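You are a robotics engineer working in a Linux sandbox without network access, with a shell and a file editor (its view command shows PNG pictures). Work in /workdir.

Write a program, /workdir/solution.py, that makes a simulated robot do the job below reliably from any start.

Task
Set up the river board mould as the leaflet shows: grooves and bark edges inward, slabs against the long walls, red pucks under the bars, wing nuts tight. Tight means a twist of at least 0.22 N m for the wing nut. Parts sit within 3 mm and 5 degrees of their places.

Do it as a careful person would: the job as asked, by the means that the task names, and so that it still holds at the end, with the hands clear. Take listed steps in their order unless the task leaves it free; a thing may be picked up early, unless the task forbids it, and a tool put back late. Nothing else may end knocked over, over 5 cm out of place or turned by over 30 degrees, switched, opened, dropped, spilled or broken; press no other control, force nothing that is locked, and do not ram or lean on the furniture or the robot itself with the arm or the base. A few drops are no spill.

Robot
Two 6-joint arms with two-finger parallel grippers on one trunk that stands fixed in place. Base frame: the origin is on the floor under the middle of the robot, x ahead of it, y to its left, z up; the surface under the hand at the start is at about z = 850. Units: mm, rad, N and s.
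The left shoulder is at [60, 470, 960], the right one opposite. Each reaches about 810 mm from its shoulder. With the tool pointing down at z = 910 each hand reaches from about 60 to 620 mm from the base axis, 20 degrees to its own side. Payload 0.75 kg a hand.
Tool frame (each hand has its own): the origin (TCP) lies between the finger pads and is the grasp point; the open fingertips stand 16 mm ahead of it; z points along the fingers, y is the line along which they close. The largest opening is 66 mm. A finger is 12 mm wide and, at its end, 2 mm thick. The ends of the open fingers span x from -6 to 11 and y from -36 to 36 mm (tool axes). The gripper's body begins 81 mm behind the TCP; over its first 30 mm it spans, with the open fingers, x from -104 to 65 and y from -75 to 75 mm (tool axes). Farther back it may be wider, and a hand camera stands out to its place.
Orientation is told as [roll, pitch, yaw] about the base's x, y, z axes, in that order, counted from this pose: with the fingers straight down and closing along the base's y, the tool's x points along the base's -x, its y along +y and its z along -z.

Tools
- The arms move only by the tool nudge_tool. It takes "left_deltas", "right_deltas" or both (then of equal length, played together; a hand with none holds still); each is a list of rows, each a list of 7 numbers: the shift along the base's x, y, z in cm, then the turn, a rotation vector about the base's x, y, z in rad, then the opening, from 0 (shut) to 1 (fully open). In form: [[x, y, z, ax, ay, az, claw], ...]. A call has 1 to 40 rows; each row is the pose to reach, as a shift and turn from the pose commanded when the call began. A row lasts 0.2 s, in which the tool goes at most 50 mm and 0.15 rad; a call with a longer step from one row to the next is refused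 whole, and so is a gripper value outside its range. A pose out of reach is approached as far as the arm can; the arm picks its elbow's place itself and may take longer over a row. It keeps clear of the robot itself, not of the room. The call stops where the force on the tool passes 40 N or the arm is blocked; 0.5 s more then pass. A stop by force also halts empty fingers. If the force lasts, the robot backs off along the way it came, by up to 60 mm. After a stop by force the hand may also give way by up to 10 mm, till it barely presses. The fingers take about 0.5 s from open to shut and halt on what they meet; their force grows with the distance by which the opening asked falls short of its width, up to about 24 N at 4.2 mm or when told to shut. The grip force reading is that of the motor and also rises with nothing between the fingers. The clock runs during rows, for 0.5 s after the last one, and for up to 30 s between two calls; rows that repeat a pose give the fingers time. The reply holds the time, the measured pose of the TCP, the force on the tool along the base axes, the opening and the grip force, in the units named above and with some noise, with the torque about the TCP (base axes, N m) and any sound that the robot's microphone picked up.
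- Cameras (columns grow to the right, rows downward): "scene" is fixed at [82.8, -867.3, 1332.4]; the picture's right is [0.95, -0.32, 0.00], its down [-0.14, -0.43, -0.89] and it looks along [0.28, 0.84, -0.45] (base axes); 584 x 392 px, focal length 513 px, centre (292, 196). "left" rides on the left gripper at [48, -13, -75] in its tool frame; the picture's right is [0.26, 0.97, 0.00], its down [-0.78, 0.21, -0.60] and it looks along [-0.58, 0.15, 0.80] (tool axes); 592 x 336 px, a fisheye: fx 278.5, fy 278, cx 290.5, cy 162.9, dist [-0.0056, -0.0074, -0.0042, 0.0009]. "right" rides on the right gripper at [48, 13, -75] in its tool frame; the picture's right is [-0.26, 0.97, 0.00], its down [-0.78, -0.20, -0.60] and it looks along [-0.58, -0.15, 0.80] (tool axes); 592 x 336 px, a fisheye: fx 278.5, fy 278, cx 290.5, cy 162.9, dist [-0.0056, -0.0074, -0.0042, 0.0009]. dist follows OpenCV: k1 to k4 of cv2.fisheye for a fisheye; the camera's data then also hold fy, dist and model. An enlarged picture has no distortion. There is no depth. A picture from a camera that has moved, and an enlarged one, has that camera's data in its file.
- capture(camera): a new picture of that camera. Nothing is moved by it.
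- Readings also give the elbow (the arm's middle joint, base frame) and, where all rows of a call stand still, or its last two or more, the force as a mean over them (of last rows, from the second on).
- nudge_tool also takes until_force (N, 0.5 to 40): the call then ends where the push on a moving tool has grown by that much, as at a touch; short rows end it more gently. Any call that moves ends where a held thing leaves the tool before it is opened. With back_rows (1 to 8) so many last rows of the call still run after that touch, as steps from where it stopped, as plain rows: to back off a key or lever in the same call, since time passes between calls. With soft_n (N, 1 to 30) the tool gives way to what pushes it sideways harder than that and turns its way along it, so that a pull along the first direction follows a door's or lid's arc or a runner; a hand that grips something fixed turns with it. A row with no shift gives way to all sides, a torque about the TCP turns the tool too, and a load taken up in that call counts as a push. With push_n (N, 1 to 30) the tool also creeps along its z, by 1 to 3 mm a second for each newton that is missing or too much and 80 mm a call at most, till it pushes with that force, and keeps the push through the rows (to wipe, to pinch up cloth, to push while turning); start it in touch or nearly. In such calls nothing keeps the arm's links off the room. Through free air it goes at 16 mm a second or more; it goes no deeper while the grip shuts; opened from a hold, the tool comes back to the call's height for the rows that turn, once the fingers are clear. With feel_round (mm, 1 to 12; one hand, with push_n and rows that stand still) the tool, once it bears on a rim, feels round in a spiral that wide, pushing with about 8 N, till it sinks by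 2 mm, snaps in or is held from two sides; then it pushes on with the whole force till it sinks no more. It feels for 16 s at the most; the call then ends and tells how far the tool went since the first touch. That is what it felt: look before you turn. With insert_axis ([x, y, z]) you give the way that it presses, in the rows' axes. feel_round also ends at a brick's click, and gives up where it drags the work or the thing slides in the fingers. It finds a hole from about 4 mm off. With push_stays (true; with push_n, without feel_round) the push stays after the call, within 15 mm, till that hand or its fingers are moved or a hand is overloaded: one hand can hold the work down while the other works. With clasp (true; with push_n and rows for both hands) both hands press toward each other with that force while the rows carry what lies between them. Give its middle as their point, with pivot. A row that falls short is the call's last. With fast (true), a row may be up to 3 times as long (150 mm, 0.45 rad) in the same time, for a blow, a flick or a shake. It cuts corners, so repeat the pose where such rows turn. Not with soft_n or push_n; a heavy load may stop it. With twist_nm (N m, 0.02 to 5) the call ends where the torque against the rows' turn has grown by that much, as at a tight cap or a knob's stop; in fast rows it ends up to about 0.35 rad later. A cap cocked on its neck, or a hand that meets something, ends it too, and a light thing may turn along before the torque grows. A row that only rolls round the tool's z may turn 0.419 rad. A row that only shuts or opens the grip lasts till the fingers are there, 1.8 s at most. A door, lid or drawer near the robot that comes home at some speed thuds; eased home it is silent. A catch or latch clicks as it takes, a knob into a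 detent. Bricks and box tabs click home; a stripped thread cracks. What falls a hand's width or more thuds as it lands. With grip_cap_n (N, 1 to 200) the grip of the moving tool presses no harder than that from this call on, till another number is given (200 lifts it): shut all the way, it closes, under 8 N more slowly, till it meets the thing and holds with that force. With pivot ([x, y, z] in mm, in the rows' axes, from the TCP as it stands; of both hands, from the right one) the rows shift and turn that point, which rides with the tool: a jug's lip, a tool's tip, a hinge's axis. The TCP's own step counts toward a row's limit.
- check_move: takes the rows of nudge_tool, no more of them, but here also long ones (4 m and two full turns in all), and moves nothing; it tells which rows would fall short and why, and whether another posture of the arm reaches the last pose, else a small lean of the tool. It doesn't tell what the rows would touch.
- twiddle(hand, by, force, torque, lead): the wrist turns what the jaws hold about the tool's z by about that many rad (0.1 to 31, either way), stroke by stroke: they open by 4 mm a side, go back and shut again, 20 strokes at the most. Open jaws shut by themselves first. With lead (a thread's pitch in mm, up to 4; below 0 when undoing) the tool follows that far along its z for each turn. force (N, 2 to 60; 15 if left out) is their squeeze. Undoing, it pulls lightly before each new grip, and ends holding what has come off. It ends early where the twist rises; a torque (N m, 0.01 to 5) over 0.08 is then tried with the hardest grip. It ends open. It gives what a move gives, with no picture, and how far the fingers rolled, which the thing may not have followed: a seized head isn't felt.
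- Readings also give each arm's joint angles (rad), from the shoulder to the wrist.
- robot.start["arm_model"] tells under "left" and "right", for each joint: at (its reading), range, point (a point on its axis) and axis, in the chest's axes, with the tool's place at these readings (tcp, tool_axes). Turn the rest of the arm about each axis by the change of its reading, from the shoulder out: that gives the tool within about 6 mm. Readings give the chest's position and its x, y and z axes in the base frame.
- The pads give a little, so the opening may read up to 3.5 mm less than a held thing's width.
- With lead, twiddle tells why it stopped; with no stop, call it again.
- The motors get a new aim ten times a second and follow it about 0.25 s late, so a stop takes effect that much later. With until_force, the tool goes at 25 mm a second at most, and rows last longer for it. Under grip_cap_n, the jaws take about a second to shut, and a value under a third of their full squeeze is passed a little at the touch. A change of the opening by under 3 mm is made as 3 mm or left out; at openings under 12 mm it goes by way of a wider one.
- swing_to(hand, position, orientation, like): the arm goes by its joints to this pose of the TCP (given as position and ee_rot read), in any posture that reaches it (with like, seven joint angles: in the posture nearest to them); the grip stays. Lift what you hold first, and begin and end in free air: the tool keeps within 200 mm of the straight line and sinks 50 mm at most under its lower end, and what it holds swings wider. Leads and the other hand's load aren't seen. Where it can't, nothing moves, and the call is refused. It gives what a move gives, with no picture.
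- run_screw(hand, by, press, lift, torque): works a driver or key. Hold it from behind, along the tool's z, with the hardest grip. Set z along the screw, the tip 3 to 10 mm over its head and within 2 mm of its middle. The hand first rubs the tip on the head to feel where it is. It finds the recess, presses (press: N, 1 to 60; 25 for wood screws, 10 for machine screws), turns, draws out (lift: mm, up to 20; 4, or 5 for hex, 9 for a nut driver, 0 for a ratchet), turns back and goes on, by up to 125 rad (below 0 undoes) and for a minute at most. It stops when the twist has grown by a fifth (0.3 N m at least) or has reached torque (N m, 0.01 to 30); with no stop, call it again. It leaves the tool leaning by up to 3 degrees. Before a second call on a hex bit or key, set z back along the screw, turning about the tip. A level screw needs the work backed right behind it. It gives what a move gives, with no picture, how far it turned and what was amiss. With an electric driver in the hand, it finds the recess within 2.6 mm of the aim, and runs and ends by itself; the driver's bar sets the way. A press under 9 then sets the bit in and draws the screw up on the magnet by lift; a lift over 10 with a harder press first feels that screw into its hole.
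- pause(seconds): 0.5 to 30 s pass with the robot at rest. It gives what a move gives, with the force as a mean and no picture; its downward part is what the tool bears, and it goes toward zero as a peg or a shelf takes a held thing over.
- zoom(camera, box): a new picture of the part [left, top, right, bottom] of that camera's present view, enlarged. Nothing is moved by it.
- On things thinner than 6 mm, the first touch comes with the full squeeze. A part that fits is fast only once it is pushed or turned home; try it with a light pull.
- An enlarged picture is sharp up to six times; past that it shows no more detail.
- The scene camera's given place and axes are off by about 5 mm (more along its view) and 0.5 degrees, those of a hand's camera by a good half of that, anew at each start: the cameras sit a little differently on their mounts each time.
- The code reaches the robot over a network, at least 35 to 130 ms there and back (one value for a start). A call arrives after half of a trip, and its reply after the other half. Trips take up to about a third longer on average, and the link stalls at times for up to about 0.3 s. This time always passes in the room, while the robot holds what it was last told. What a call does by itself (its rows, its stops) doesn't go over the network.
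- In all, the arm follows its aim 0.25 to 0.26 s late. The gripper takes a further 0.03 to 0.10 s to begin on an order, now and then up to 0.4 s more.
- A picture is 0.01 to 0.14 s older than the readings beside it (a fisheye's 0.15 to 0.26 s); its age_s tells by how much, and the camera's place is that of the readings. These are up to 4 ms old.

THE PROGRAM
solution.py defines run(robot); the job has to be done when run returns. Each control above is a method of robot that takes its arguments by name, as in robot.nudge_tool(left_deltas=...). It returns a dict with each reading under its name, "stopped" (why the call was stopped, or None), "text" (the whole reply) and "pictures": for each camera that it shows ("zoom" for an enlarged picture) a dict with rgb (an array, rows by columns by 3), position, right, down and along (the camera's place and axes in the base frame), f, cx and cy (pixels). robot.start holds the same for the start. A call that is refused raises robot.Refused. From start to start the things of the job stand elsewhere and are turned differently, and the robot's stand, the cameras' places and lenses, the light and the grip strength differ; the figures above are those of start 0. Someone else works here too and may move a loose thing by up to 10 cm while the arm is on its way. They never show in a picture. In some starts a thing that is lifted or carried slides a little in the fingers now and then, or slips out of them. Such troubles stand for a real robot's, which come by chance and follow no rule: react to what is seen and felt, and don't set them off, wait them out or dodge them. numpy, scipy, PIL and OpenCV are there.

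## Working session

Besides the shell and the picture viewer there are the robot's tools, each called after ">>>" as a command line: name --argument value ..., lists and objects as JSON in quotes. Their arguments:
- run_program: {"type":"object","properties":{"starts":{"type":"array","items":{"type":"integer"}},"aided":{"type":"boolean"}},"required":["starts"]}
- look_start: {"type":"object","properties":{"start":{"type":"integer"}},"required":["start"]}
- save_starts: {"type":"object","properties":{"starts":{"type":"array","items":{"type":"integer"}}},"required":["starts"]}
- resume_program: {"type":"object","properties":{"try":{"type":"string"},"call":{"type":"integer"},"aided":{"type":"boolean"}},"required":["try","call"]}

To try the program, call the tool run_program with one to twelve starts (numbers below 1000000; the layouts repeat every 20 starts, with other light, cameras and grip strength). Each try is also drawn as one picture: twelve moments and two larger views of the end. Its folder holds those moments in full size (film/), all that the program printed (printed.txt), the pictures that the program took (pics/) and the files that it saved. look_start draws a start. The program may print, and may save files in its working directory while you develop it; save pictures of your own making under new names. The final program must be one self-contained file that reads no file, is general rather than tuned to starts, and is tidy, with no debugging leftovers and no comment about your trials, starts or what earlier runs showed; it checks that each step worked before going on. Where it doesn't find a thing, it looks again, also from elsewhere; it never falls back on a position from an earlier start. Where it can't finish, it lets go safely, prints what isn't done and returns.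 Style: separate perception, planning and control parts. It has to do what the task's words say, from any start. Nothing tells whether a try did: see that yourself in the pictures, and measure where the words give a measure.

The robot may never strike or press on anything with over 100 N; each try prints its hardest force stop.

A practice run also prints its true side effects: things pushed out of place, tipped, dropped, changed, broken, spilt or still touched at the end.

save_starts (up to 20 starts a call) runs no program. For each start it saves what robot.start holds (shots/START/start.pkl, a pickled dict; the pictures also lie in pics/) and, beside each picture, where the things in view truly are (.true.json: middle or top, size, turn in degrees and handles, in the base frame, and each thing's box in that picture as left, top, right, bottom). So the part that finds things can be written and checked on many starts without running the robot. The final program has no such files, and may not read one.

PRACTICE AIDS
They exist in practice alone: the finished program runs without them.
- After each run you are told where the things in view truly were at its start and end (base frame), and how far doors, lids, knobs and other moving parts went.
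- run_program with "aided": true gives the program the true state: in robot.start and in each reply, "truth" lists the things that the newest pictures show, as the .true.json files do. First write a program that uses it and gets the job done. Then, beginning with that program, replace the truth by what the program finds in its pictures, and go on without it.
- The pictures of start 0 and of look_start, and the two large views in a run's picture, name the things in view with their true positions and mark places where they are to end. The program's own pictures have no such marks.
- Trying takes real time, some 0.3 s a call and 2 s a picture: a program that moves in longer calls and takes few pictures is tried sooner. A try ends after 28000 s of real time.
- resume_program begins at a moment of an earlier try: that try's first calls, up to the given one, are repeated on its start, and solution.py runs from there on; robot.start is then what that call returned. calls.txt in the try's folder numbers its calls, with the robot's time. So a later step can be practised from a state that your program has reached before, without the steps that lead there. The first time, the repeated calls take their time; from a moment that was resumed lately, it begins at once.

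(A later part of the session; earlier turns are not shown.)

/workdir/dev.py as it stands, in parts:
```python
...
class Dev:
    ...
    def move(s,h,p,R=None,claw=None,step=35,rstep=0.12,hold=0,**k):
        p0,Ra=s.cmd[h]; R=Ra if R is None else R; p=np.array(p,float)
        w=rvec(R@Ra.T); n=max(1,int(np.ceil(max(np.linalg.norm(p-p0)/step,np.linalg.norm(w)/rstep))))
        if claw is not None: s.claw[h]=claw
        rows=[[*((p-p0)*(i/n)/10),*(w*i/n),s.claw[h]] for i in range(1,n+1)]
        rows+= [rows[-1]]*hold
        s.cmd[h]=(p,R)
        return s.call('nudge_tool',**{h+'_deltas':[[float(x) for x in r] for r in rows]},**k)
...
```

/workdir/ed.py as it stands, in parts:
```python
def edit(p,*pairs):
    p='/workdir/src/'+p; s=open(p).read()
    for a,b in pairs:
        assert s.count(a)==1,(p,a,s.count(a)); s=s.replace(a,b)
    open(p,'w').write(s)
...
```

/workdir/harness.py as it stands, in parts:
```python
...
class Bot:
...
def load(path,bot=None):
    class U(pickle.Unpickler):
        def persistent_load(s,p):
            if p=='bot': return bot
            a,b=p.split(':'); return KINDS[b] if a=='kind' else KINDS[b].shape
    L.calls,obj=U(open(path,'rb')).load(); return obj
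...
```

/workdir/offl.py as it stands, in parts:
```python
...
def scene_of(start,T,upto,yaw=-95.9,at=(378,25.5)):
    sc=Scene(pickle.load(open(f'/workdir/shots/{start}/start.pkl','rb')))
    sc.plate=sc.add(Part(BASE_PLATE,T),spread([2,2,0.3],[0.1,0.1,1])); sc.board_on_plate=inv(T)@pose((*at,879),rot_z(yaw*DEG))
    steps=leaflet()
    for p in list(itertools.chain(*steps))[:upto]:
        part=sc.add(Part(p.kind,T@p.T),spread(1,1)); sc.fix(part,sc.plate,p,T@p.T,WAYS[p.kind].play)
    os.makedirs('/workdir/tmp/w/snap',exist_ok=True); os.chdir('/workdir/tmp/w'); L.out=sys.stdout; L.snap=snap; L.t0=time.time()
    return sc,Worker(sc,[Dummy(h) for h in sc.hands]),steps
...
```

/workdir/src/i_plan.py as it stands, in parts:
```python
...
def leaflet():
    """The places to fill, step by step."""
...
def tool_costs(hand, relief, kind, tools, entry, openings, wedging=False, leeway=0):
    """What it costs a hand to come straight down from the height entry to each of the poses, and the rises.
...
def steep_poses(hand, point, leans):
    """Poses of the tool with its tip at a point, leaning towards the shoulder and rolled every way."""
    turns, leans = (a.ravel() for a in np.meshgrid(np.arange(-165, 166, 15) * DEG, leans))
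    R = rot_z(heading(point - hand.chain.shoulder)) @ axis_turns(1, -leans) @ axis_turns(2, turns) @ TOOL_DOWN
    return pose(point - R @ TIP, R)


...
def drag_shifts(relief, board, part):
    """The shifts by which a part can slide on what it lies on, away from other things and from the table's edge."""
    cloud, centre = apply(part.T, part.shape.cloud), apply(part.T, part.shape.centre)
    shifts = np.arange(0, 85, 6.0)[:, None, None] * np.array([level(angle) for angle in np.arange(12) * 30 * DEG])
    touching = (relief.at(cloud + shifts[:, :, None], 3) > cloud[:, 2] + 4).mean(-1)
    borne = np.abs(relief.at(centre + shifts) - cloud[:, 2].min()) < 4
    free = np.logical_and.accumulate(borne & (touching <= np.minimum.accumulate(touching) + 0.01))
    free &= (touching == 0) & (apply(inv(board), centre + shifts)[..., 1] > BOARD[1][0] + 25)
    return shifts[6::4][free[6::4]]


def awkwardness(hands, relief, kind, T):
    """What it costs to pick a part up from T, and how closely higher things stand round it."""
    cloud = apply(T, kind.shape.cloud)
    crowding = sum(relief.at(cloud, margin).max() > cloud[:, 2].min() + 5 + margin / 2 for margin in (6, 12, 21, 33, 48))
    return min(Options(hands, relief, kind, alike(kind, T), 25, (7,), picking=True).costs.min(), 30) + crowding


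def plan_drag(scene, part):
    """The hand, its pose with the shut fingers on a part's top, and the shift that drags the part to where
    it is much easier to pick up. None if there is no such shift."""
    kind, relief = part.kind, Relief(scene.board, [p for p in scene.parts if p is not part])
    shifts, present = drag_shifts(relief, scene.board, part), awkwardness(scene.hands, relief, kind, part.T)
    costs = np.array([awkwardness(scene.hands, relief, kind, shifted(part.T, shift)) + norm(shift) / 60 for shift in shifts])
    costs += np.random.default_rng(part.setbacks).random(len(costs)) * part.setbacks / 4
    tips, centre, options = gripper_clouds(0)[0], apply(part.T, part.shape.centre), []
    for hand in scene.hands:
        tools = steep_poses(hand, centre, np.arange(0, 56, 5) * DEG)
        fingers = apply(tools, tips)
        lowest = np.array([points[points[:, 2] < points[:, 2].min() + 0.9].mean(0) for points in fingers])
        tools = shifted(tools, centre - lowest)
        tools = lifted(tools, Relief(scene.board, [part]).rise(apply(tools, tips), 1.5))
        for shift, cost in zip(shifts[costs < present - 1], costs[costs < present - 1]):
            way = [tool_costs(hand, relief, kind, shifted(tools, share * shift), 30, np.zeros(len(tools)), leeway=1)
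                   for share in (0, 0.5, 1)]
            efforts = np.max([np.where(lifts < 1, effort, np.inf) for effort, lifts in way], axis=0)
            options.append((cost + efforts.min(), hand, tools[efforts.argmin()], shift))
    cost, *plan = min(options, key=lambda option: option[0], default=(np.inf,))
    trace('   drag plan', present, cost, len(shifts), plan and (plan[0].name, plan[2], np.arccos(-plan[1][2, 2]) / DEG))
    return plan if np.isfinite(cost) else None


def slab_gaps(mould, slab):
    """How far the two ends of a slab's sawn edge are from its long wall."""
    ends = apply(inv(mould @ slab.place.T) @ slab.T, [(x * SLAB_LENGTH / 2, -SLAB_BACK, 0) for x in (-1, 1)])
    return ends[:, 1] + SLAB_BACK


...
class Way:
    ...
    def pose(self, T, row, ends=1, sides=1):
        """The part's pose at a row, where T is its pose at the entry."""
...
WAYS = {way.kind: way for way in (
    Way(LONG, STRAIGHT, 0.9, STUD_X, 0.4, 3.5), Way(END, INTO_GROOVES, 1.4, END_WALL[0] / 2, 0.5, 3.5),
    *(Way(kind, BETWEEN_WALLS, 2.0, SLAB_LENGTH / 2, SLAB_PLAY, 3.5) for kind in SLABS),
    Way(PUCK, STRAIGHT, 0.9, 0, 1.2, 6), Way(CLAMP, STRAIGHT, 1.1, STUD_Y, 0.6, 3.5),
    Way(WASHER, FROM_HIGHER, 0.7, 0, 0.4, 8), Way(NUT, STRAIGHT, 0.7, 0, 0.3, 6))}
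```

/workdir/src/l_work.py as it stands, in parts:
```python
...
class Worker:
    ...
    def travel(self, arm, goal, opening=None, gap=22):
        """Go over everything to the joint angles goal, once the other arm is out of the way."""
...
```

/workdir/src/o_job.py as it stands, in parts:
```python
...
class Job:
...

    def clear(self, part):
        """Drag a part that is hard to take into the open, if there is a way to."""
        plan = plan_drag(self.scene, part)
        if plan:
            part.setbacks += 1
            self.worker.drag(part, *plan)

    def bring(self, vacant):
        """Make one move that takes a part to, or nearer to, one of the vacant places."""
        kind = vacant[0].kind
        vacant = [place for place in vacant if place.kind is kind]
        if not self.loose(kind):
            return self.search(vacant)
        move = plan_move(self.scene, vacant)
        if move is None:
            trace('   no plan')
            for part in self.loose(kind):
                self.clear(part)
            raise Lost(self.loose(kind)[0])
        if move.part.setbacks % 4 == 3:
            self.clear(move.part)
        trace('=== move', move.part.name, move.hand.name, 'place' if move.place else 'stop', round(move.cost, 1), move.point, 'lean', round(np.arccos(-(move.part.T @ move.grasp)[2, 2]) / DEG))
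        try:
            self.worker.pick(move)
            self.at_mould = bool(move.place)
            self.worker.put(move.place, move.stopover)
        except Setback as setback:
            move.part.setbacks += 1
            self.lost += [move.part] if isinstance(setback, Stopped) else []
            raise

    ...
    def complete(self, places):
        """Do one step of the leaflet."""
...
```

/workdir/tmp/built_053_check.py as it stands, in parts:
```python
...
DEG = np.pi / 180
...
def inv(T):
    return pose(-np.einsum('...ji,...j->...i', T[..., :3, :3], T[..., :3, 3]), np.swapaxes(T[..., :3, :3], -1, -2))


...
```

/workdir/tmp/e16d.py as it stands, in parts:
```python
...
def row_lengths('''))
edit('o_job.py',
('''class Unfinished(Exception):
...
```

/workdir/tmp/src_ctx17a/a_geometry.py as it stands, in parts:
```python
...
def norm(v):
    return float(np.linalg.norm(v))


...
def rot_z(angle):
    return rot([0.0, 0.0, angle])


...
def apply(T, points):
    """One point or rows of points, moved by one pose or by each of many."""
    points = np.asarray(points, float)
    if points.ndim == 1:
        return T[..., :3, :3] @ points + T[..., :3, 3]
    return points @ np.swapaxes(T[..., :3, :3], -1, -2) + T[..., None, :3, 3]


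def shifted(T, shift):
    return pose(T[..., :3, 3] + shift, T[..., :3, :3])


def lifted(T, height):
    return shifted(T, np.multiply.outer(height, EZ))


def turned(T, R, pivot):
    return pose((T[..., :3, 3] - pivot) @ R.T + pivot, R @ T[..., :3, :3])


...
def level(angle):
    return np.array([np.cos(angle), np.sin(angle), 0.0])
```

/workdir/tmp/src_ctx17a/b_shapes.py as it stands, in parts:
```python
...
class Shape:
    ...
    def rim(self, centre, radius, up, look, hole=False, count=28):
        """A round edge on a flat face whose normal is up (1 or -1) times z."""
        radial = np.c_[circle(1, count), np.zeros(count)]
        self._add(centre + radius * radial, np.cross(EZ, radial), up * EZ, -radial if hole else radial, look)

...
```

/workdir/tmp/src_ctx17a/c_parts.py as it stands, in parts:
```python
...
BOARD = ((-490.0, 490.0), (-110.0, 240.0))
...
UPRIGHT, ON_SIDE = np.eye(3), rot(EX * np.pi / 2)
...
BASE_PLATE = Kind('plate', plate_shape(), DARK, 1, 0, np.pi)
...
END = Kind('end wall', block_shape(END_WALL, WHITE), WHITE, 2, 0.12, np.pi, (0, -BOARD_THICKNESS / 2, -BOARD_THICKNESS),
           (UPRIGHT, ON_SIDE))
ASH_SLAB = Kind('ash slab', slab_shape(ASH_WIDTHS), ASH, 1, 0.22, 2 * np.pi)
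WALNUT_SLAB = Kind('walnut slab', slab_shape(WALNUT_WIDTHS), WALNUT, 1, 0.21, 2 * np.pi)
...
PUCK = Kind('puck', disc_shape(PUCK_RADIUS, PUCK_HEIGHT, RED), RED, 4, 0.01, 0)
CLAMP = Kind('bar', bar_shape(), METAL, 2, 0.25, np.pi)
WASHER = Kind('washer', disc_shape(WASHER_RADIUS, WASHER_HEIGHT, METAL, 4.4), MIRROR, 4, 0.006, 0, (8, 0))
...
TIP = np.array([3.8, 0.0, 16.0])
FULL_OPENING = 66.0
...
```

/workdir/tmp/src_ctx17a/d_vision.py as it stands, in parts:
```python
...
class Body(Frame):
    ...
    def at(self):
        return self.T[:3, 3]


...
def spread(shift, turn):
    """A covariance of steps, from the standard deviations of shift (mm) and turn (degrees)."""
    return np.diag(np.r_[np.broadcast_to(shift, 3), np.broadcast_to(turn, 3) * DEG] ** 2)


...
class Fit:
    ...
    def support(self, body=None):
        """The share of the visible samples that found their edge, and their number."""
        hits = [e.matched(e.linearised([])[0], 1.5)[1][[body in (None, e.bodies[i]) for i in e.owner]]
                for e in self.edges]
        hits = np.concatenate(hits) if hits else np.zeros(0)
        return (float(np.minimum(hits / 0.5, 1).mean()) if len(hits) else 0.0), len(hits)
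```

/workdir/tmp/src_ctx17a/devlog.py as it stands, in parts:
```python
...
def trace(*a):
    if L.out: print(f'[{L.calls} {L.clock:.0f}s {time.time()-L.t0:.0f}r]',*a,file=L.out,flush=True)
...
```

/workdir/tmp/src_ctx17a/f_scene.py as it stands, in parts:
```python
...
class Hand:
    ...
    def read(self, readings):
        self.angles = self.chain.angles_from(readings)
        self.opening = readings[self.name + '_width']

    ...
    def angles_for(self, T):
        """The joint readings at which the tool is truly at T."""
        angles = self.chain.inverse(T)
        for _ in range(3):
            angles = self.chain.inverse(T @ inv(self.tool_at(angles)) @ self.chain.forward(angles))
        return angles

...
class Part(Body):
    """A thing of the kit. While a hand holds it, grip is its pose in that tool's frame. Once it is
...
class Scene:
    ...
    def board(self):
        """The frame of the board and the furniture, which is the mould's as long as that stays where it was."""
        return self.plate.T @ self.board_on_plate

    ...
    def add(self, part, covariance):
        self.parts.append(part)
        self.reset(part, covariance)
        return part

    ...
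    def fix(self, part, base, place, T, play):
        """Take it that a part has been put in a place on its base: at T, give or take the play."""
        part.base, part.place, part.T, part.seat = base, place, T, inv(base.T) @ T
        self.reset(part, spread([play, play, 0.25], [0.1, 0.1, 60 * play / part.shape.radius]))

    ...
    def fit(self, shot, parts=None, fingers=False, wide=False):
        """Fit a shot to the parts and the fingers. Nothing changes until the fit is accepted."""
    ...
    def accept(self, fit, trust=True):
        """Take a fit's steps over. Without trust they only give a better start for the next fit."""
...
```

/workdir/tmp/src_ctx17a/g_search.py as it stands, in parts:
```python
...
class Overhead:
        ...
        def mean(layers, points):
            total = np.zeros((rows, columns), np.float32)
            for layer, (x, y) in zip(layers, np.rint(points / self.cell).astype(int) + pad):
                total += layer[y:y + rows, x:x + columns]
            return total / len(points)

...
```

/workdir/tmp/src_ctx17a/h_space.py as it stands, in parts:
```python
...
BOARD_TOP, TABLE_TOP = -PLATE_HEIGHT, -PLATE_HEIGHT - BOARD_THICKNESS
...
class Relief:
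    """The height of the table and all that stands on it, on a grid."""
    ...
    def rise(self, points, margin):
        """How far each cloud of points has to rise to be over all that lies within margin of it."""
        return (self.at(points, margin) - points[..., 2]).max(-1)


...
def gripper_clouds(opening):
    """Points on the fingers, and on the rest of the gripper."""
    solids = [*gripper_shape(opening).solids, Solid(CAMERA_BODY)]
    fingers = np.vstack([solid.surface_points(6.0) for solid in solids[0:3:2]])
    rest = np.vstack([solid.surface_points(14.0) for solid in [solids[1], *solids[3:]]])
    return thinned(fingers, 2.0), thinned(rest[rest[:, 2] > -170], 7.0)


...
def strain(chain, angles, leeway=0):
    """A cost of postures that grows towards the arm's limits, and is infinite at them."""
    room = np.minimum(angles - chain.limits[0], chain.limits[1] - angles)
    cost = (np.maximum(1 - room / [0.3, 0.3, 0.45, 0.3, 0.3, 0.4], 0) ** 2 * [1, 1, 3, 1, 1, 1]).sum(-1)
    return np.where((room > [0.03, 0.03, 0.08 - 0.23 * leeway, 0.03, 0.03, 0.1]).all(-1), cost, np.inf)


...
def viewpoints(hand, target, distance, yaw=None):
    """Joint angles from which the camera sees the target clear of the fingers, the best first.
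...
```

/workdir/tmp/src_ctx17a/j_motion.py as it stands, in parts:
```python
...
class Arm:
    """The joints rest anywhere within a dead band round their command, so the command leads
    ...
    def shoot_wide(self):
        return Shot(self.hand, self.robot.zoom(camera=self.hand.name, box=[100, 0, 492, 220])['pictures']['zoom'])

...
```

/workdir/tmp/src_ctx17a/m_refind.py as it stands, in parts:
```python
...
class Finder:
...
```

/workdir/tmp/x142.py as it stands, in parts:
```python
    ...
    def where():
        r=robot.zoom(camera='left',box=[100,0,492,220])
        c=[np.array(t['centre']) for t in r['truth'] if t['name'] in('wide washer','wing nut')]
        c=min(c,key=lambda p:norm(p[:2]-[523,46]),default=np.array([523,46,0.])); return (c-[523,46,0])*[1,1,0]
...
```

```bash
cd /workdir && grep -n "def gripper_shape" -B12 -A22 src/c_parts.py; grep -n "STUD_TOP" src/c_parts.py | head -2; cat > tmp/t2.py <<'E'
import sys; sys.path.insert(0,'/workdir')
from offl import *
T=pose((378.5,26.5,879),rot_z(-95.5*DEG))
sc,w,steps=scene_of(152,T,15)
tips,body=gripper_clouds(0)
relief=Relief(sc.board,sc.parts)
for x,y,h in ((110,128,1),(80,125,1),(0,122,0)):
  for out in (0,8):
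    centre=apply(T,(x,y+out,-15)); centre[2]=sc.board[2,3]+BOARD_TOP+2; hand=sc.hands[h]
    leans=np.arange(0,31,5)
    tools=steep_poses(hand,centre,leans*DEG); fingers=apply(tools,tips)
    lowest=np.array([p[p[:,2]<p[:,2].min()+0.9].mean(0) for p in fingers]); tools=shifted(tools,centre-lowest)
    st=strain(hand.chain,hand.angles_for(tools),1); st2=strain(hand.chain,hand.angles_for(lifted(tools,30)),1)
    B=apply(tools,body); r=relief.at(B,3)-B[...,2]; rise=np.maximum(relief.rise(apply(tools,tips),1.5),r.max(1))
    print((x,y+out),hand.name)
    for i,a in enumerate(leans):
        sl=slice(23*i,23*i+23); k=23*i+r.max(1)[sl].argmin(); j=r[k].argmax()
        print('   ',a,st[sl].min().round(1),st2[sl].min().round(1),r.max(1)[sl].min().round(),rise[sl].min().round(),body[j].round(),apply(inv(T),B[k,j]).round())
E
python3 tmp/t2.py
```

```text
139-
140-
141-# The gripper, in the tool's frame. A finger is a wedge that touches with its tip.
142-TIP = np.array([3.8, 0.0, 16.0])
143-FULL_OPENING = 66.0
144-GRIPPER_BODY = [box_corners((-30, 24), (-77, 77), (-108, -80)), box_corners((-42, 18), (-24, 24), (-160, -100)),
145-                np.vstack([box_corners((-115, -68), (-24, 24), (-135, -102)), box_corners((-60, -30), (-24, 24), (-155, -125))]),
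146-                box_corners((-28, 28), (-38, 38), (-230, -150))]
147-CAMERA_BODY = box_corners((20, 67), (-28, 28), (-100, -70))
148-
149-
150-@functools.lru_cache(maxsize=None)
151:def gripper_shape(opening):
152-    shape = Shape(1.5)
153-    for side in (-1, 1):
154-        def points(rows):
155-            return np.array([(x, side * (opening / 2 + y), z) for x, y, z in rows])
156-
157-        tip = points([(8.8, -0.15, 16), (-1.25, -0.15, 16), (8.8, 1.8, 16), (-1.25, 1.8, 16)])
158-        root = points([(17.7, 4.3, -29), (-17.35, 4.3, -29), (17.7, 21.55, -29), (-17.35, 21.55, -29)])
159-        inner, outer = unit([0, -side * 45, -4.45]), unit([0, side * 45, 19.75])
160-        shape.line(tip[0], tip[1], inner, EZ, DARK)
161-        shape.line(tip[1], root[1], inner, unit([-45, 0, 16.1]), DARK)
162-        shape.line(tip[2], root[2], unit([45, 0, 8.9]), outer, DARK)
163-        knuckle = points([(x, y, z) for x, z in ((17.7, -29), (-17.35, -29), (27, -47), (27, -57), (-30, -55),
164-                                                 (18, -82), (-26, -82)) for y in (4.3, 27)])
165-        shape.solids += [Solid(np.vstack([tip, root])), Solid(knuckle)]
166-    shape.solids += [Solid(corners) for corners in GRIPPER_BODY]
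167-    return shape
13:STUD_X, STUD_Y, STUD_TOP, STUD_RADIUS = 80.0, 87.5, 74.0, 3.9
29:def plate_shape(size=PLATE, top=STUD_TOP, sx=STUD_X, sy=STUD_Y, radius=STUD_RADIUS, face=2.85, inset=0.3):
(110, 128) right
    0 0.5 1.1 2.0 2.0 [ 55.  17. -70.] [81. 82. 71.]
    5 0.0 0.0 8.0 8.0 [ 27.  16. -47.] [ 93. 105.  48.]
    10 0.0 0.0 7.0 7.0 [ 22. -27. -38.] [138.  99.  33.]
    15 0.0 0.0 11.0 11.0 [ 22. -27. -38.] [142.  98.  29.]
    20 0.0 0.0 11.0 11.0 [ 18.  27. -29.] [ 98. 101.  29.]
    25 0.0 0.0 14.0 14.0 [ 18.  16. -29.] [111. 102.  26.]
    30 0.0 0.0 18.0 19.0 [ 18.  16. -29.] [117.  97.  22.]
(110, 136) right
    0 0.9 1.9 -15.0 -2.0 [ 32. -28. -70.] [ 82. 108.  71.]
    5 0.0 0.2 -3.0 -2.0 [ 25.  27. -43.] [101. 101.  43.]
    10 0.0 0.0 3.0 3.0 [ 22.  27. -38.] [101. 103.  37.]
    15 0.0 0.0 -2.0 -2.0 [ 25.  27. -43.] [100. 102.  42.]
    20 0.0 0.0 -1.0 -1.0 [ 27.   4. -47.] [121. 103.  41.]
    25 0.0 0.0 6.0 6.0 [ 25.   4. -43.] [127. 102.  34.]
    30 0.0 0.0 12.0 12.0 [ 27. -16. -47.] [149. 103.  28.]
(80, 125) right
    0 4.6 inf 17.0 17.0 [ 22.  -4. -38.] [ 85. 107.  39.]
    5 0.6 1.3 27.0 27.0 [ 18.  16. -29.] [ 72. 105.  29.]
    10 0.0 0.1 26.0 26.0 [ 18.  16. -29.] [ 71. 108.  30.]
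    15 0.0 0.0 29.0 29.0 [ 18.   4. -29.] [ 85. 108.  27.]
    20 0.0 0.0 31.0 32.0 [ 18.  -4. -29.] [ 89. 102.  25.]
    25 0.0 0.0 33.0 36.0 [ 18.  -4. -29.] [ 92. 102.  23.]
    30 0.0 0.0 34.0 37.0 [ 25.  16. -43.] [83. 92. 39.]
(80, 133) right
    0 inf inf -13.0 -2.0 [ 44.  -6. -70.] [88. 93. 71.]
    5 1.1 2.2 12.0 12.0 [ 25.  16. -43.] [ 69. 107.  44.]
    10 0.1 0.3 15.0 15.0 [ 25.  -4. -43.] [ 87. 106.  41.]
    15 0.0 0.0 18.0 18.0 [ 25.  -4. -43.] [ 96. 106.  38.]
    20 0.0 0.0 23.0 23.0 [ 22.   4. -38.] [ 90. 107.  33.]
    25 0.0 0.0 23.0 23.0 [ 22.   4. -38.] [ 89. 106.  33.]
    30 0.0 0.0 25.0 25.0 [ 22.   4. -38.] [ 92. 103.  31.]
(0, 122) left
    0 inf inf 1.0 1.0 [ 22.   4. -38.] [ -3. 103.  39.]
    5 inf inf 11.0 11.0 [ 18. -16. -29.] [ 11. 103.  29.]
    10 inf inf 7.0 7.0 [ 22.  27. -38.] [-31.  97.  33.]
    15 0.8 1.7 13.0 16.0 [ 18.  -4. -29.] [ -5. 103.  27.]
    20 0.0 0.1 15.0 17.0 [ 18.  -4. -29.] [ -7. 101.  25.]
    25 0.0 0.0 18.0 23.0 [ 18.  -4. -29.] [-14.  99.  22.]
    30 0.0 0.0 26.0 28.0 [ 67.  28. -70.] [-82.  69.  30.]
(0, 130) left
    0 inf inf -25.0 -2.0 [ 24.  77. -80.] [-75. 103.  81.]
    5 inf inf -3.0 -2.0 [ 25. -16. -43.] [  9. 103.  43.]
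    10 inf inf 2.0 2.0 [ 22. -27. -38.] [ 18. 103.  38.]
    15 1.6 3.2 3.0 3.0 [ 22. -27. -38.] [ 15. 101.  37.]
    20 0.1 0.4 9.0 9.0 [ 22.   4. -38.] [-18. 104.  31.]
    25 0.0 0.0 13.0 13.0 [ 25.  27. -43.] [-44. 101.  27.]
    30 0.0 0.0 23.0 23.0 [ 10.  51. -80.] [-78.  91.  50.]
```

```bash
cd /workdir && python3 - <<'E'
s=open('src/i_plan.py').read()
a=s.index('def plan_drag('); b=s.index('def slab_gaps(')
s=s[:a]+'''def pressing_costs(hand, relief, kind, tools):
    """What it costs a hand to come down to each of the poses with shut fingers, clear of everything."""
    costs, lifts = tool_costs(hand, relief, kind, tools, 20, np.zeros(len(tools)), leeway=1)
    return np.where(lifts < 1, costs, np.inf)


def pressing_poses(hand, relief, board, part):
    """The best poses of the tool with its shut fingers on a part's middle, or else on a washer's rim."""
    fingers, centre = gripper_clouds(0)[0], apply(part.T, part.shape.centre)
    steep = steep_poses(hand, centre, np.arange(0, 57, 7) * DEG)
    tools = np.vstack([turned(steep, rot_z(swing * DEG), centre) for swing in (-70, -35, 0, 35, 70)])
    tips = apply(tools, fingers[fingers[:, 2] > TIP[2] - 1])
    lowest = tips[..., 2:] < tips[..., 2:].min(1, keepdims=True) + 0.9
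    tools = shifted(tools, centre - (tips * lowest).sum(1) / lowest.sum(1))
    spots = [np.zeros(3)] + [7.5 * level(angle) for angle in np.arange(6 * (part.kind is WASHER)) * 60 * DEG]
    tools, doubts = np.vstack([shifted(tools, spot) for spot in spots]), np.repeat([norm(spot) / 5 for spot in spots], len(tools))
    tools = lifted(tools, Relief(board, [part]).rise(apply(tools, fingers[fingers[:, 2] > 0]), 4.5))
    costs = pressing_costs(hand, relief, part.kind, tools) + doubts
    best = np.argsort(costs)[:min(np.isfinite(costs).sum(), 80)]
    return tools[best], costs[best]


def plan_drag(scene, part):
    """The hand, its pose with the shut fingers on a part's top, and the shift that drags the part to where
    it is easier to pick up. None if there is no such shift."""
    kind, relief, options = part.kind, Relief(scene.board, [p for p in scene.parts if p is not part]), []
    shifts = drag_shifts(relief, scene.board, part)
    costs = np.array([awkwardness(scene.hands, relief, kind, shifted(part.T, shift)) + norm(shift) / 60 for shift in shifts])
    useful = costs < awkwardness(scene.hands, relief, kind, part.T) - 1
    costs += np.random.default_rng(part.setbacks).random(len(costs)) * part.setbacks / 4
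    for hand in scene.hands:
        tools, firsts = pressing_poses(hand, relief, scene.board, part)
        for shift, cost in zip(shifts[useful], costs[useful]) if len(tools) else ():
            way = [pressing_costs(hand, relief, kind, shifted(tools, share * shift)) for share in (0.25, 0.5, 1)]
            efforts = firsts + np.mean(way, axis=0)
            options.append((cost + efforts.min() / 2, hand, tools[efforts.argmin()], shift))
    cost, *plan = min(options, key=lambda option: option[0], default=(np.inf,))
    trace('   drag plan', cost, len(shifts), plan and (plan[0].name, plan[2], np.arccos(-plan[1][2, 2] * 0.99999) / DEG, apply(plan[1], TIP) - apply(part.T, part.shape.centre)))
    return plan if np.isfinite(cost) else None


'''+s[b:]
open('src/i_plan.py','w').write(s)
E
python3 tmp/t1.py; grep -n "def observe" -A22 src/l_work.py
```

```text
0.12 0.32 [ 0.  0. 20.] [ 0.    4.75 12.5 ] 129 29
[[606.19 354.57 862.  ]
 [329.71 383.62 862.  ]] 862.0
392 None 0.7426767349243164
[0 0s 2r]    drag plan 0.9144857883118777 17 ('left', array([ 0., 36.,  0.]), np.float64(7.004664820193606), array([ 2.06,  1.7 , 10.65]))
0.8501331806182861
394 None 0.49106907844543457
[0 0s 3r]    drag plan 0.9144857883118777 18 ('left', array([ 0., 36.,  0.]), np.float64(7.004664820193606), array([ 2.05,  1.71, 10.65]))
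0.8404712677001953
396 None 0.6226434707641602
[0 0s 4r]    drag plan 0.9144857883118777 18 ('left', array([18.  , 31.18,  0.  ]), np.float64(7.004664820193606), array([ 2.05,  1.72, 10.65]))
0.8589673042297363
398 None 0.49295783042907715
[0 0s 6r]    drag plan 0.9144857883118777 18 ('left', array([18.  , 31.18,  0.  ]), np.float64(7.004664820193606), array([ 2.04,  1.73, 10.65]))
0.8371319770812988
400 None 0.5629255771636963
[0 0s 7r]    drag plan 0.9144857883118783 18 ('left', array([18.  , 31.18,  0.  ]), np.float64(7.004664820193659), array([ 2.03,  1.75, 10.65]))
0.8563320636749268
(80, 125) [495. -65. 865.] None
[0 0s 4r]    drag plan 3.318273579559043 19 ('right', array([ 42.  , -72.75,   0.  ]), np.float64(28.00107755783191), array([0.77, 4.54, 3.48]))
3.8
(110, 120) [487. -94. 865.] 14.304452111444748
[0 0s 8r]    drag plan 3.136798676931441 18 ('right', array([ 51.96, -30.  ,   0.  ]), np.float64(35.000818260188545), array([-0.28,  4.19,  4.07]))
4.2
(110, 128) [495. -95. 865.] 10.566843762339062
[0 0s 12r]    drag plan 2.179220707398333 21 ('right', array([ 30.  , -51.96,   0.  ]), np.float64(14.002297823397825), array([0.73, 4.53, 2.28]))
4.3
(110, 135) [502. -96. 865.] 7.008743237741917
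[0 0s 15r]    drag plan 1.7508529319521162 21 ('right', array([ 30.  , -51.96,   0.  ]), np.float64(21.00149255544246), array([-0.4 ,  4.38,  2.92]))
2.6
(0, 122) [500.  15. 865.] None
[0 0s 18r]    drag plan 14.070407313573261 18 ('left', array([42.  , 72.75,  0.  ]), np.float64(49.000498062730834), array([2.71, 0.12, 3.29]))
3.1
(110, 170) [537. -99. 865.] 1.5189549649707041
[0 0s 20r]    drag plan inf 29 []
2.1
(185, 0) [ 361. -158.  865.] 2.3425665119521955
[0 0s 24r]    drag plan 1.4648303899267974 18 ('right', array([ -0., -36.,   0.]), np.float64(21.00149255544246), array([1.79, 4.02, 2.92]))
3.7
(-185, 60) [456. 205. 865.] 2.4171110523103576
[0 0s 27r]    drag plan 1.8648303899267953 18 ('left', array([30.  , 51.96,  0.  ]), np.float64(21.001492555442407), array([ 0.47, -4.38,  2.92]))
3.2
(0, -118) [261.  38. 865.] 2.570764970069648
[0 0s 30r]    drag plan inf 0 []
2.5
(30, 0) [376.  -3. 880.] 13.130148927351657
[0 0s 35r]    drag plan 5.2563141336578925 3 ('left', array([18.  , 31.18,  0.  ]), np.float64(7.004664820193606), array([ 0.2 , -2.06,  1.64]))
5.7
135:    def observe(self, arm, part, size, points=None, least=0.4):
136-        """Learn from a picture of a part that may have moved by about size mm. Where that doesn't
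137-        fit, wider steps and slips are tried. Returns whether the part was seen."""
138-        corners = apply(part.T, part.shape.corners)
139-        shot = arm.shoot(corners if points is None else np.vstack([corners, points]), 110)
140-        before, grip, was, best = self.scene.catch_up(shot), part.grip, part.T, None
141-        good = 0.6 if part.kind is NUT else 0.66
142-        stages = (size, None, good), (2, slips(part), good), (4, None, least + 0.05), (2, slips(part, far=True), 0)
143-        for size, steps, enough in stages:
144-            if steps is not None and len(steps) == 1:
145-                continue
146-            step = np.eye(4) if steps is None else self.likeliest_slip(shot, part, best[0].twins.get(part, part).T, steps)
147-            self.scene.covariance, part.T, part.grip = before.copy(), was @ step, grip @ step if part.hand else None
148-            self.unsettle(part, size)
149-            if size > 3:
150-                self.scene.loosen_hand(arm.hand, spread(0.8, 0.2))
151-            if size > 3 and part.hand:
152-                self.scene.loosen(part, spread([0, 1, 0], [3, 0, 1]), TIP)
153-            fit, support = self.fitted(shot, part)
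154-            if best is None or support > best[1] + (0.15 if part.hand and steps is not None else 0.1):
155-                best = fit, support, self.scene.covariance, part.T, part.grip
156-            if best[1] > enough:
157-                break
```

```bash
cd /workdir && cat > tmp/e1.py <<'E'
import sys; sys.path.insert(0,'/workdir')
from ed import edit
edit('i_plan.py',('''    """The shifts by which a part can slide on what it lies on, away from other things and from the table's edge."""
    cloud, centre = apply(part.T, part.shape.cloud), apply(part.T, part.shape.centre)
    shifts = np.arange(0, 85, 6.0)[:, None, None] * np.array([level(angle) for angle in np.arange(12) * 30 * DEG])
''','''    """The shifts by which a part can slide without tipping over, away from other things and from the table's edge."""
    cloud, centre = apply(part.T, part.shape.cloud), apply(part.T, part.shape.centre)
    ways = np.array([level(angle) for angle in np.arange(12) * 30 * DEG])
    steady = (np.abs(ways @ part.T[:3, :3]) * 1.3 * np.ptp(cloud[:, 2]) < np.ptp(part.shape.corners, axis=0)).all(1)
    shifts = np.arange(0, 85, 6.0)[:, None, None] * ways
'''),('''    free &= (touching == 0) & (apply(inv(board), centre + shifts)[..., 1] > BOARD[1][0] + 25)
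''','''    inward = apply(inv(board), centre + shifts)[..., 1]
    free &= steady & (touching == 0) & (inward > min(inward[0, 0], BOARD[1][0] + 25))
'''),('def plan_drag(scene, part):','def plan_drag(scene, part, gain):'),
('''it is easier to pick up. None if there is no such shift."""''','''it is less awkward by the gain at least. None if there is no such shift."""'''),
('''kind, part.T) - 1
''','''kind, part.T) - gain
'''))
edit('o_job.py',('def clear(self, part):','def clear(self, part, gain):'),('plan_drag(self.scene, part)','plan_drag(self.scene, part, gain)'),
('self.clear(part)\n','self.clear(part, 1)\n'),
('''        if move.part.setbacks % 4 == 3:
            self.clear(move.part)
''','''        if move.part.setbacks % 2 and (move.part.setbacks > 1 or kind is WASHER):
            self.clear(move.part, 3 if move.part.setbacks > 1 else 12)
'''))
E
python3 tmp/e1.py && cat drive.py | head -70 && cat > tmp/x149.py <<'E'
import sys; sys.path.insert(0,'/workdir')
from drive import *
def world(robot):
    start=robot.start; robot=Bot(robot); L.ck=lambda *a:None
    job=Job.__new__(Job); job.robot=robot; job.steps=leaflet(); job.at_mould,job.lost=False,[]
    sc=job.scene=Scene(pickle.load(open('/workdir/shots/149/start.pkl','rb')))
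    for h in sc.hands: h.read(start)
    arms=job.arms=[Arm(robot,sc,h) for h in sc.hands]; arm=arms[0]; arms[1].parked=True
    arm.rise(40)
    T=pose((378.5,26.5,879),rot_z(-95.3*DEG))
    sc.plate=sc.add(Part(BASE_PLATE,T),spread([1.5,1.5,0.3],[0.1,0.1,0.5])); sc.board_on_plate=inv(T)@pose((378,25.5,879),rot_z(-95.9*DEG))
    for p in list(itertools.chain(*job.steps))[:3]:
        part=sc.add(Part(p.kind,T@p.T),spread(1,1)); sc.fix(part,sc.plate,p,T@p.T,WAYS[p.kind].play)
    def put(kind,c,yaw,R=UPRIGHT):
        P=pose((0,0,0),rot_z(yaw*DEG)@R); P[:3,3]=np.array(c)-P[:3,:3]@kind.shape.centre
        return sc.add(Part(kind,P),spread([2,2,0.15],[0.05,0.05,1]))
    z=sc.board[2,3]+BOARD_TOP
    put(ASH_SLAB,(465,341,z+12.5),174); put(WALNUT_SLAB,(456,250,z+12.5),174); put(END,(429,398,z+10),-6,ON_SIDE)
    put(CLAMP,(390,-199,z+8),-96); put(CLAMP,(384,-259,z+8),-96)
    for c in ((283,-309),(353,-316),(422,-323),(540,-405)): put(PUCK,(*c,z+7),0)
    for c in ((278,-361),(347,-368),(417,-375)): put(WASHER,(*c,z+9),0)
    w=job.worker=Worker(sc,arms); job.finder=Finder(w)
    return job
def calibrate(job,k,looks):
    sc,w,arm=job.scene,job.worker,job.arms[k]; shots=[]
    for at,dist,yaw in looks:
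        goals=viewpoints(arm.hand,np.array(at,float),dist,yaw*DEG)
        if goals: w.travel(arm,goals[0],FULL_OPENING); shots.append(arm.shoot_wide())
    now=arm.hand.angles
    for r in range(3):
        for s in shots:
            s.hand.angles=s.angles
            if r==0: sc.accept(sc.fit(s,[],fingers=True,wide=True),False)
            for k in range(2 if r==0 else 1):
                f=sc.fit(s,fingers=True,wide=True); sc.accept(f,r>1)
            if r==2: print('cal',np.round(f.support(),2))
    arm.hand.angles=now
def wall(robot):
    job=world(robot)
    calibrate(job,0,(((378,26,879),300,0),((400,150,879),280,-60),((440,330,870),280,0),((440,330,870),260,70)))
    job.complete(job.steps[1])
E
cat > solution.py <<'E'
import sys; sys.path[:0]=['/workdir','/workdir/tmp']
from x149 import *
def run(robot): wall(robot)
E
```

```text
from harness import *
from o_job import *
def setup(robot):
    robot=Bot(robot); L.ck=lambda n,o: save(f'c{L.calls}',o); return robot
def limit(first,n,in_a_row=0):
    complete=Job.complete
    def some(self,places):
        i=self.steps.index(places)
        if i==first and in_a_row: self.recover(places,in_a_row)
        if first<=i<n: complete(self,places)
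    Job.complete=some
def fresh(robot,n=7):
    limit(0,n); Job(setup(robot)).run()
def again(robot,path,n=7):
    job,places,in_a_row=load('/workdir/runs/'+path,setup(robot))
    upgrade(job)
    limit(job.steps.index(places),n,in_a_row); Job.begin=lambda s:None; job.run()
def upgrade(job):
    for p in job.scene.parts:
        if not hasattr(p,'seat'): p.seat=inv(job.scene.plate.T)@p.T if p.place else None
    for a in job.arms:
        for k,v in dict(adrift=True,anchored_bias=a.bias,haste=1.0).items():
            if not hasattr(a,k): setattr(a,k,v)
```

>>> resume_program --try "063_start149" --call 184

```text
start 149: the program crashed; ended at 796 s after 222 calls; force stops 0; side effects: rm end0 is still touched; picture: runs/065_start149/film.png
truly, at the start (base frame, mm): long mould wall middle [527.0, 10.0, 882.0], turned -96.0 degrees; end wall middle [433.0, 427.0, 882.0], turned -96.0 degrees; clamp bar middle [390.0, -199.0, 870.0], turned -96.0 degrees; long mould wall middle [586.0, 4.0, 882.0], turned 84.0 degrees; end wall middle [518.0, 471.0, 882.0], turned -96.0 degrees; clamp bar middle [384.0, -259.0, 870.0], turned -96.0 degrees; walnut slab middle [455.0, 250.0, 874.0], turned 174.0 degrees; ash slab middle [465.0, 341.0, 874.0], turned 174.0 degrees; pressure puck middle [283.0, -309.0, 869.0], turned -96.0 degrees; wide washer middle [278.0, -361.0, 871.0], turned -96.0 degrees; pressure puck middle [353.0, -316.0, 869.0], turned -96.0 degrees; wide washer middle [347.0, -368.0, 871.0], turned -96.0 degrees; pressure puck middle [422.0, -323.0, 869.0], turned -96.0 degrees; wide washer middle [417.0, -376.0, 871.0], turned -96.0 degrees; pressure puck middle [540.0, -405.0, 869.0], turned 64.0 degrees; wide washer middle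 [487.0, -383.0, 871.0], turned -96.0 degrees
truly, at the end (base frame, mm): long mould wall middle [291.0, 34.0, 899.0], turned -95.0 degrees; end wall middle [272.0, -248.0, 959.0], turned -66.0 degrees; clamp bar middle [390.0, -199.0, 870.0], turned -96.0 degrees; long mould wall middle [466.0, 19.0, 899.0], turned 84.0 degrees; end wall middle [395.0, 176.0, 899.0], turned 85.0 degrees; clamp bar middle [384.0, -259.0, 870.0], turned -96.0 degrees; walnut slab middle [456.0, 250.0, 874.0], turned 174.0 degrees; ash slab middle [465.0, 341.0, 874.0], turned 174.0 degrees; pressure puck middle [283.0, -309.0, 869.0], turned -96.0 degrees; wide washer middle [278.0, -361.0, 871.0], turned -96.0 degrees; pressure puck middle [353.0, -316.0, 869.0], turned -96.0 degrees; wide washer middle [347.0, -368.0, 871.0], turned -96.0 degrees; pressure puck middle [422.0, -323.0, 869.0], turned -96.0 degrees; wide washer middle [417.0, -376.0, 871.0], turned -96.0 degrees; pressure puck middle [540.0, -405.0, 869.0], turned 64.0 degrees; wide washer middle [487.0, -383.0, 871.0], turned -96.0 degrees
cal [   0.71 1174.  ]
cal [   0.86 1068.  ]
cal [  0.79 877.  ]
cal [  0.76 835.  ]
Setback in step 3: lost sight of the end wall
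Setback in step 3: the part does not go down
Setback in step 3: the grip does not suit the place
Setback in step 3: the grip does not suit the place
Setback in step 3: the part does not go down
Setback in step 3: the grip does not suit the place
Setback in step 3: the grip does not suit the place
Setback in step 3: the part does not go down
Setback in step 3: the grip does not suit the place
Setback in step 3: the grip does not suit the place
Setback in step 3: the part does not go down
Setback in step 3: the grip does not suit the place
Setback in step 3: the grip does not suit the place
Setback in step 3: the part does not go down
Setback in step 3: the grip does not suit the place
Traceback (most recent call last):
  File "solution.py", line 3, in run
    def run(robot): wall(robot)
                    ~~~~^^^^^^^
  File "/workdir/tmp/x149.py", line 41, in wall
    job.complete(job.steps[1])
    ~~~~~~~~~~~~^^^^^^^^^^^^^^
  File "/workdir/src/o_job.py", line 159, in complete
    raise Unfinished(f'the {places[0].kind.name} would not go in place')
j_motion.Unfinished: the end wall would not go in place
```

```bash
cd /workdir; ./lg runs/065_start149 | grep -v " home \| fit " | head -130 | cut -c1-170; ls runs/065_start149 runs/065_start149/snap 2>/dev/null | head -60 | tr '\n' ' '
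```

```text
runs/065_start149
[10 387s] no plan
[10 387s] drag plan 0.9144784294827435 18 (left, array([18. , 31.18, 0.]), np.float64(7.004664820193606), array([2.03, 1.74, 10.65]))
[12 406s] saw EW 0.67 [0.31 -0.5 -0.02 0. -0. -0.51]
[17 413s] pressed [0.93 0.05 -1.57] [-3.0, 1.7, 12.4]
[18 416s] dragged [16.67 24.18 -0.16] [18. 31.18 0.] [-6.8, -3.7, 15.2]
[20 419s] !!! SETBACK lost sight of the EW 
[26 433s] seek EW * 0.92 0.85 [446. 422. 870.] 172 89
[26 433s] seek EW 0.92 0.85 [447. 422. 869.] 172 89
[26 433s] seek EW 0.56 0.47 [433. 424. 869.] 172 89
[26 433s] seek EW 0.53 0.44 [447. 421. 881.] 173 9
[26 433s] seek EW 0.52 0.43 [461. 420. 870.] 172 90
[26 433s] seek EW 0.51 0.41 [463. 420. 869.] 172 89
[26 433s] seek EW 0.46 0.44 [431. 424. 870.] 172 90
[26 433s] seek EW 0.5 0.35 [444. 412. 874.] 172 1
[26 433s] seek EW 0.57 0.28 [446. 426. 875.] 173 1
[26 433s] seek EW 0.46 0.25 [442. 411. 881.] 172 4
[26 433s] refind [0.85]
[26 433s] found EW [443.74 402.47 873.03] 172.27620991192617 [0.13 0.99 0.]
[26 433s] === move EW left stop 13.7 [-0. -0. 20.] lean 30
[28 441s] saw EW 0.82 [3.31 -2.19 -0.03 -0. 0. 0.75]
[31 446s] shut 39.2 40.0 skew 0.1
[33 448s] saw EW 0.95 [0.22 -0. 0.02 -0.13 -0.48 -0.67]
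[33 448s] release cost 2.769832957424902
[36 461s] saw EW 0.82 [0.99 -0.3 1.09 -0.07 -0.13 0.09]
[38 463s] saw EW 0.83 [0.02 0.06 -0.25 0.02 0. -0.01]
[43 469s] misses [-1.62 3.11 -13.04 0.58 -0.24 -12.99]
[44 469s] saw EW 0.79 [-0.04 0.22 -0.38 0.05 0.01 -0.]
[44 469s] misses [-1.57 2.82 -12.66 0.61 -0.38 -12.61]
[45 471s] misses [-1.73 3.09 -12.69 0.5 -0.2 -12.64]
[46 471s] saw EW 0.82 [0.03 0.03 -0.25 0.05 0.01 -0.]
[46 471s] misses [-1.74 2.99 -12.44 0.45 -0.15 -12.4]
[47 472s] misses [-2.64 4.48 -12.32 -0.03 -0.05 -12.24]
[48 472s] saw EW 0.8 [-0.05 0.1 -0.03 0.93 0.46 -0.03]
[48 472s] misses [-1.94 3.06 -12.26 -0.63 1.19 -12.24]
[49 474s] misses [-3.16 5.99 -12.41 0.81 1.12 -12.3]
[50 474s] saw EW 0.8 [-0.02 0.1 0.06 1.48 0.7 -0.01]
[50 474s] misses [-2.15 3.79 -12.43 -0.17 3.12 -12.41]
[50 474s] !!! SETBACK the part does not go down 
[53 476s] saw EW 0.82 [0.08 -0.1 -0.21 -0.03 0.04 -0.02]
[53 476s] release cost inf
[53 476s] !!! SETBACK the grip does not suit the place 
[56 480s] saw EW 0.78 [-0.1 0.1 -0.32 -0.08 -0.01 -0.03]
[56 480s] release cost inf
[56 480s] !!! SETBACK the grip does not suit the place 
[68 512s] seek EW * 0.93 0.88 [447. 420. 869.] 172 89
[68 512s] seek EW 0.93 0.86 [447. 420. 870.] 172 89
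[68 512s] seek EW 0.49 0.47 [447. 408. 876.] 172 2
[68 512s] seek EW 0.55 0.44 [433. 422. 868.] 172 89
[68 512s] seek EW 0.52 0.43 [433. 422. 870.] 172 89
[68 512s] seek EW 0.53 0.41 [462. 418. 868.] 172 89
[68 512s] seek EW 0.48 0.41 [462. 417. 870.] 172 90
[68 512s] seek EW 0.45 0.38 [441. 408. 882.] 172 4
[68 512s] seek EW 0.56 0.26 [446. 423. 875.] 172 1
[68 512s] seek EW 0.51 0.26 [444. 419. 881.] 172 8
[68 512s] refind [0.86]
[68 512s] found EW [444.18 399.92 872.92] 172.1898422290301 [0.14 0.99 0.]
[68 512s] === move EW left stop 14.0 [0. -0. 20.] lean 30
[70 520s] saw EW 0.9 [3.38 -1.84 -0.03 -0. 0. 0.07]
[73 525s] shut 39.2 40.0 skew 0.3
[75 527s] saw EW 0.95 [0.26 0.39 0.36 -0.09 -0.58 -0.06]
[75 527s] release cost 2.7519003723022433
[78 540s] saw EW 0.88 [0.03 -0.16 -0.02 0.06 -0.01 -0.03]
[80 542s] saw EW 0.82 [0.01 0.02 -0.22 -0. 0.02 -0.]
[85 548s] misses [-1.98 3.92 -13.39 0.36 0.76 -13.34]
[86 548s] saw EW 0.86 [0.01 0.05 -0.28 0.21 0.08 0.01]
[86 548s] misses [-1.87 3.57 -13.1 0.24 1.01 -13.07]
[87 549s] misses [-1.96 4.24 -12.93 0.32 1.2 -12.89]
[88 549s] saw EW 0.83 [-0.08 0.16 -0.46 0.11 0.02 0.01]
[88 549s] misses [-1.86 3.93 -12.46 0.38 1.19 -12.42]
[89 551s] misses [-2.53 5.37 -12.51 0.21 1.22 -12.44]
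[90 551s] saw EW 0.83 [-0.01 0.03 -0.2 0.82 0.34 0.]
[90 551s] misses [-2.05 4.17 -12.29 -0.27 2.35 -12.27]
[91 552s] misses [-2.72 5.97 -12.03 -0.9 0.12 -11.93]
[92 552s] saw EW 0.82 [0.02 -0.01 -0.17 1.21 0.5 -0.]
[92 552s] misses [-2.03 4.27 -11.82 -1.63 1.84 -11.8]
[92 552s] !!! SETBACK the part does not go down 
[95 555s] saw EW 0.88 [-0.09 0.06 0.05 0.05 -0.01 -0.]
[95 555s] release cost inf
[95 555s] !!! SETBACK the grip does not suit the place 
[98 558s] saw EW 0.85 [-0.06 0.09 0.19 0.01 0.01 0.02]
[98 558s] release cost inf
[98 558s] !!! SETBACK the grip does not suit the place 
[110 591s] seek EW * 0.93 0.84 [448. 418. 870.] 172 89
[110 591s] seek EW 0.92 0.82 [448. 418. 869.] 172 89
[110 591s] seek EW 0.52 0.45 [433. 420. 871.] 172 89
[110 591s] seek EW 0.56 0.43 [433. 420. 869.] 172 89
[110 591s] seek EW 0.48 0.43 [447. 404. 882.] 172 3
[110 591s] seek EW 0.5 0.42 [463. 416. 871.] 172 89
[110 591s] seek EW 0.53 0.4 [463. 416. 869.] 172 89
[110 591s] seek EW 0.5 0.41 [447. 407. 873.] 172 3
[110 591s] seek EW 0.54 0.37 [448. 417. 882.] 173 8
[110 591s] seek EW 0.58 0.29 [449. 422. 874.] 174 3
[110 591s] refind [0.84]
[110 591s] found EW [445.48 398.45 872.84] 172.23719156036358 [0.14 0.99 0.]
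[110 591s] drag plan inf 22 []
[110 591s] === move EW left stop 14.4 [-0. -0. 20.] lean 30
[112 602s] saw EW 0.9 [3.92 -1.86 -0.03 -0. -0. 0.52]
[115 606s] shut 39.2 40.0 skew 0.2
[117 609s] saw EW 0.91 [-0.02 0.01 -1.66 -0.19 -1.21 -0.13]
[117 609s] release cost 2.866133934755644
[120 622s] saw EW 0.82 [-0.02 0.07 -0.06 0.09 0.04 0.]
[122 624s] saw EW 0.77 [-0.04 -0.01 -0.09 -0.03 -0.01 -0.03]
[127 630s] misses [-2.22 2.59 -13.14 -0.27 -1.05 -13.09]
[128 630s] saw EW 0.73 [-0.01 -0.04 -0.04 -0. -0. -0.02]
[128 630s] misses [-2.22 2.63 -13.1 -0.25 -1.02 -13.05]
[129 631s] misses [-2.36 2.92 -13.18 -0.13 -0.87 -13.12]
[130 631s] saw EW 0.75 [0.01 0.01 -0.06 0.02 0.01 -0.02]
[130 631s] misses [-2.36 2.88 -13.11 -0.15 -0.85 -13.06]
[131 633s] misses [-2.66 3.46 -13.02 -0.42 -1.1 -12.95]
[132 633s] saw EW 0.74 [0.02 -0.01 -0.04 0.24 0.08 -0.01]
[132 633s] misses [-2.56 3.13 -12.97 -0.56 -0.75 -12.92]
[133 634s] misses [-3.23 4.84 -13.22 -0.1 -1.04 -13.09]
[134 634s] saw EW 0.74 [-0.12 0.22 -0.57 0.63 0.24 -0.01]
[134 634s] misses [-2.76 3.73 -12.62 -0.32 -0.37 -12.56]
[134 634s] !!! SETBACK the part does not go down 
[137 637s] saw EW 0.83 [0.01 -0.03 -0.62 0.03 -0.03 -0.01]
[137 637s] release cost inf
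[137 637s] !!! SETBACK the grip does not suit the place 
[140 640s] saw EW 0.85 [0.04 -0.04 -0.23 -0.09 -0.01 -0.01]
[140 640s] release cost inf
[140 640s] !!! SETBACK the grip does not suit the place 
[152 672s] seek EW * 0.92 0.79 [451. 416. 869.] 173 91
[152 672s] seek EW 0.92 0.75 [450. 415. 871.] 173 94
[152 672s] seek EW 0.61 0.5 [438. 420. 866.] 173 85
[152 672s] seek EW 0.57 0.42 [438. 417. 872.] 173 94
[152 672s] seek EW 0.52 0.37 [466. 416. 866.] 173 86
[152 672s] seek EW 0.51 0.34 [445. 404. 875.] 172 0
[152 672s] seek EW 0.5 0.34 [466. 413. 872.] 173 94
[152 672s] seek EW 0.57 0.3 [448. 421. 874.] 172 2
runs/065_start149: calls.txt film film.png log.txt pics printed.txt rec.txt replies.pk snap solution.py  runs/065_start149/snap: 0012_see.jpg 0024_look.jpg 0026_look.jpg 0028_see.jpg 0033_see.jpg 0036_see.jpg 0038_see.jpg 0044_see.jpg 0046_see.jpg 0048_see.jpg 0050_see.jpg 0053_see.jpg 0056_see.jpg 0066_look.jpg 0068_look.jpg 0070_see.jpg 0075_see.jpg 0078_see.jpg 0080_see.jpg 0086_see.jpg 0088_see.jpg 0090_see.jpg 0092_see.jpg 0095_see.jpg 0098_see.jpg 0108_look.jpg 0110_look.jpg 0112_see.jpg 0117_see.jpg 0120_see.jpg 0122_see.jpg 0128_see.jpg 0130_see.jpg 0132_see.jpg 0134_see.jpg 0137_see.jpg 0140_see.jpg 0150_look.jpg 0152_look.jpg 0154_see.jpg 0159_see.jpg 0162_see.jpg 0164_see.jpg 0170_see.jpg 0172_see.jpg 0174_see.jpg 0176_see.jpg 
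```

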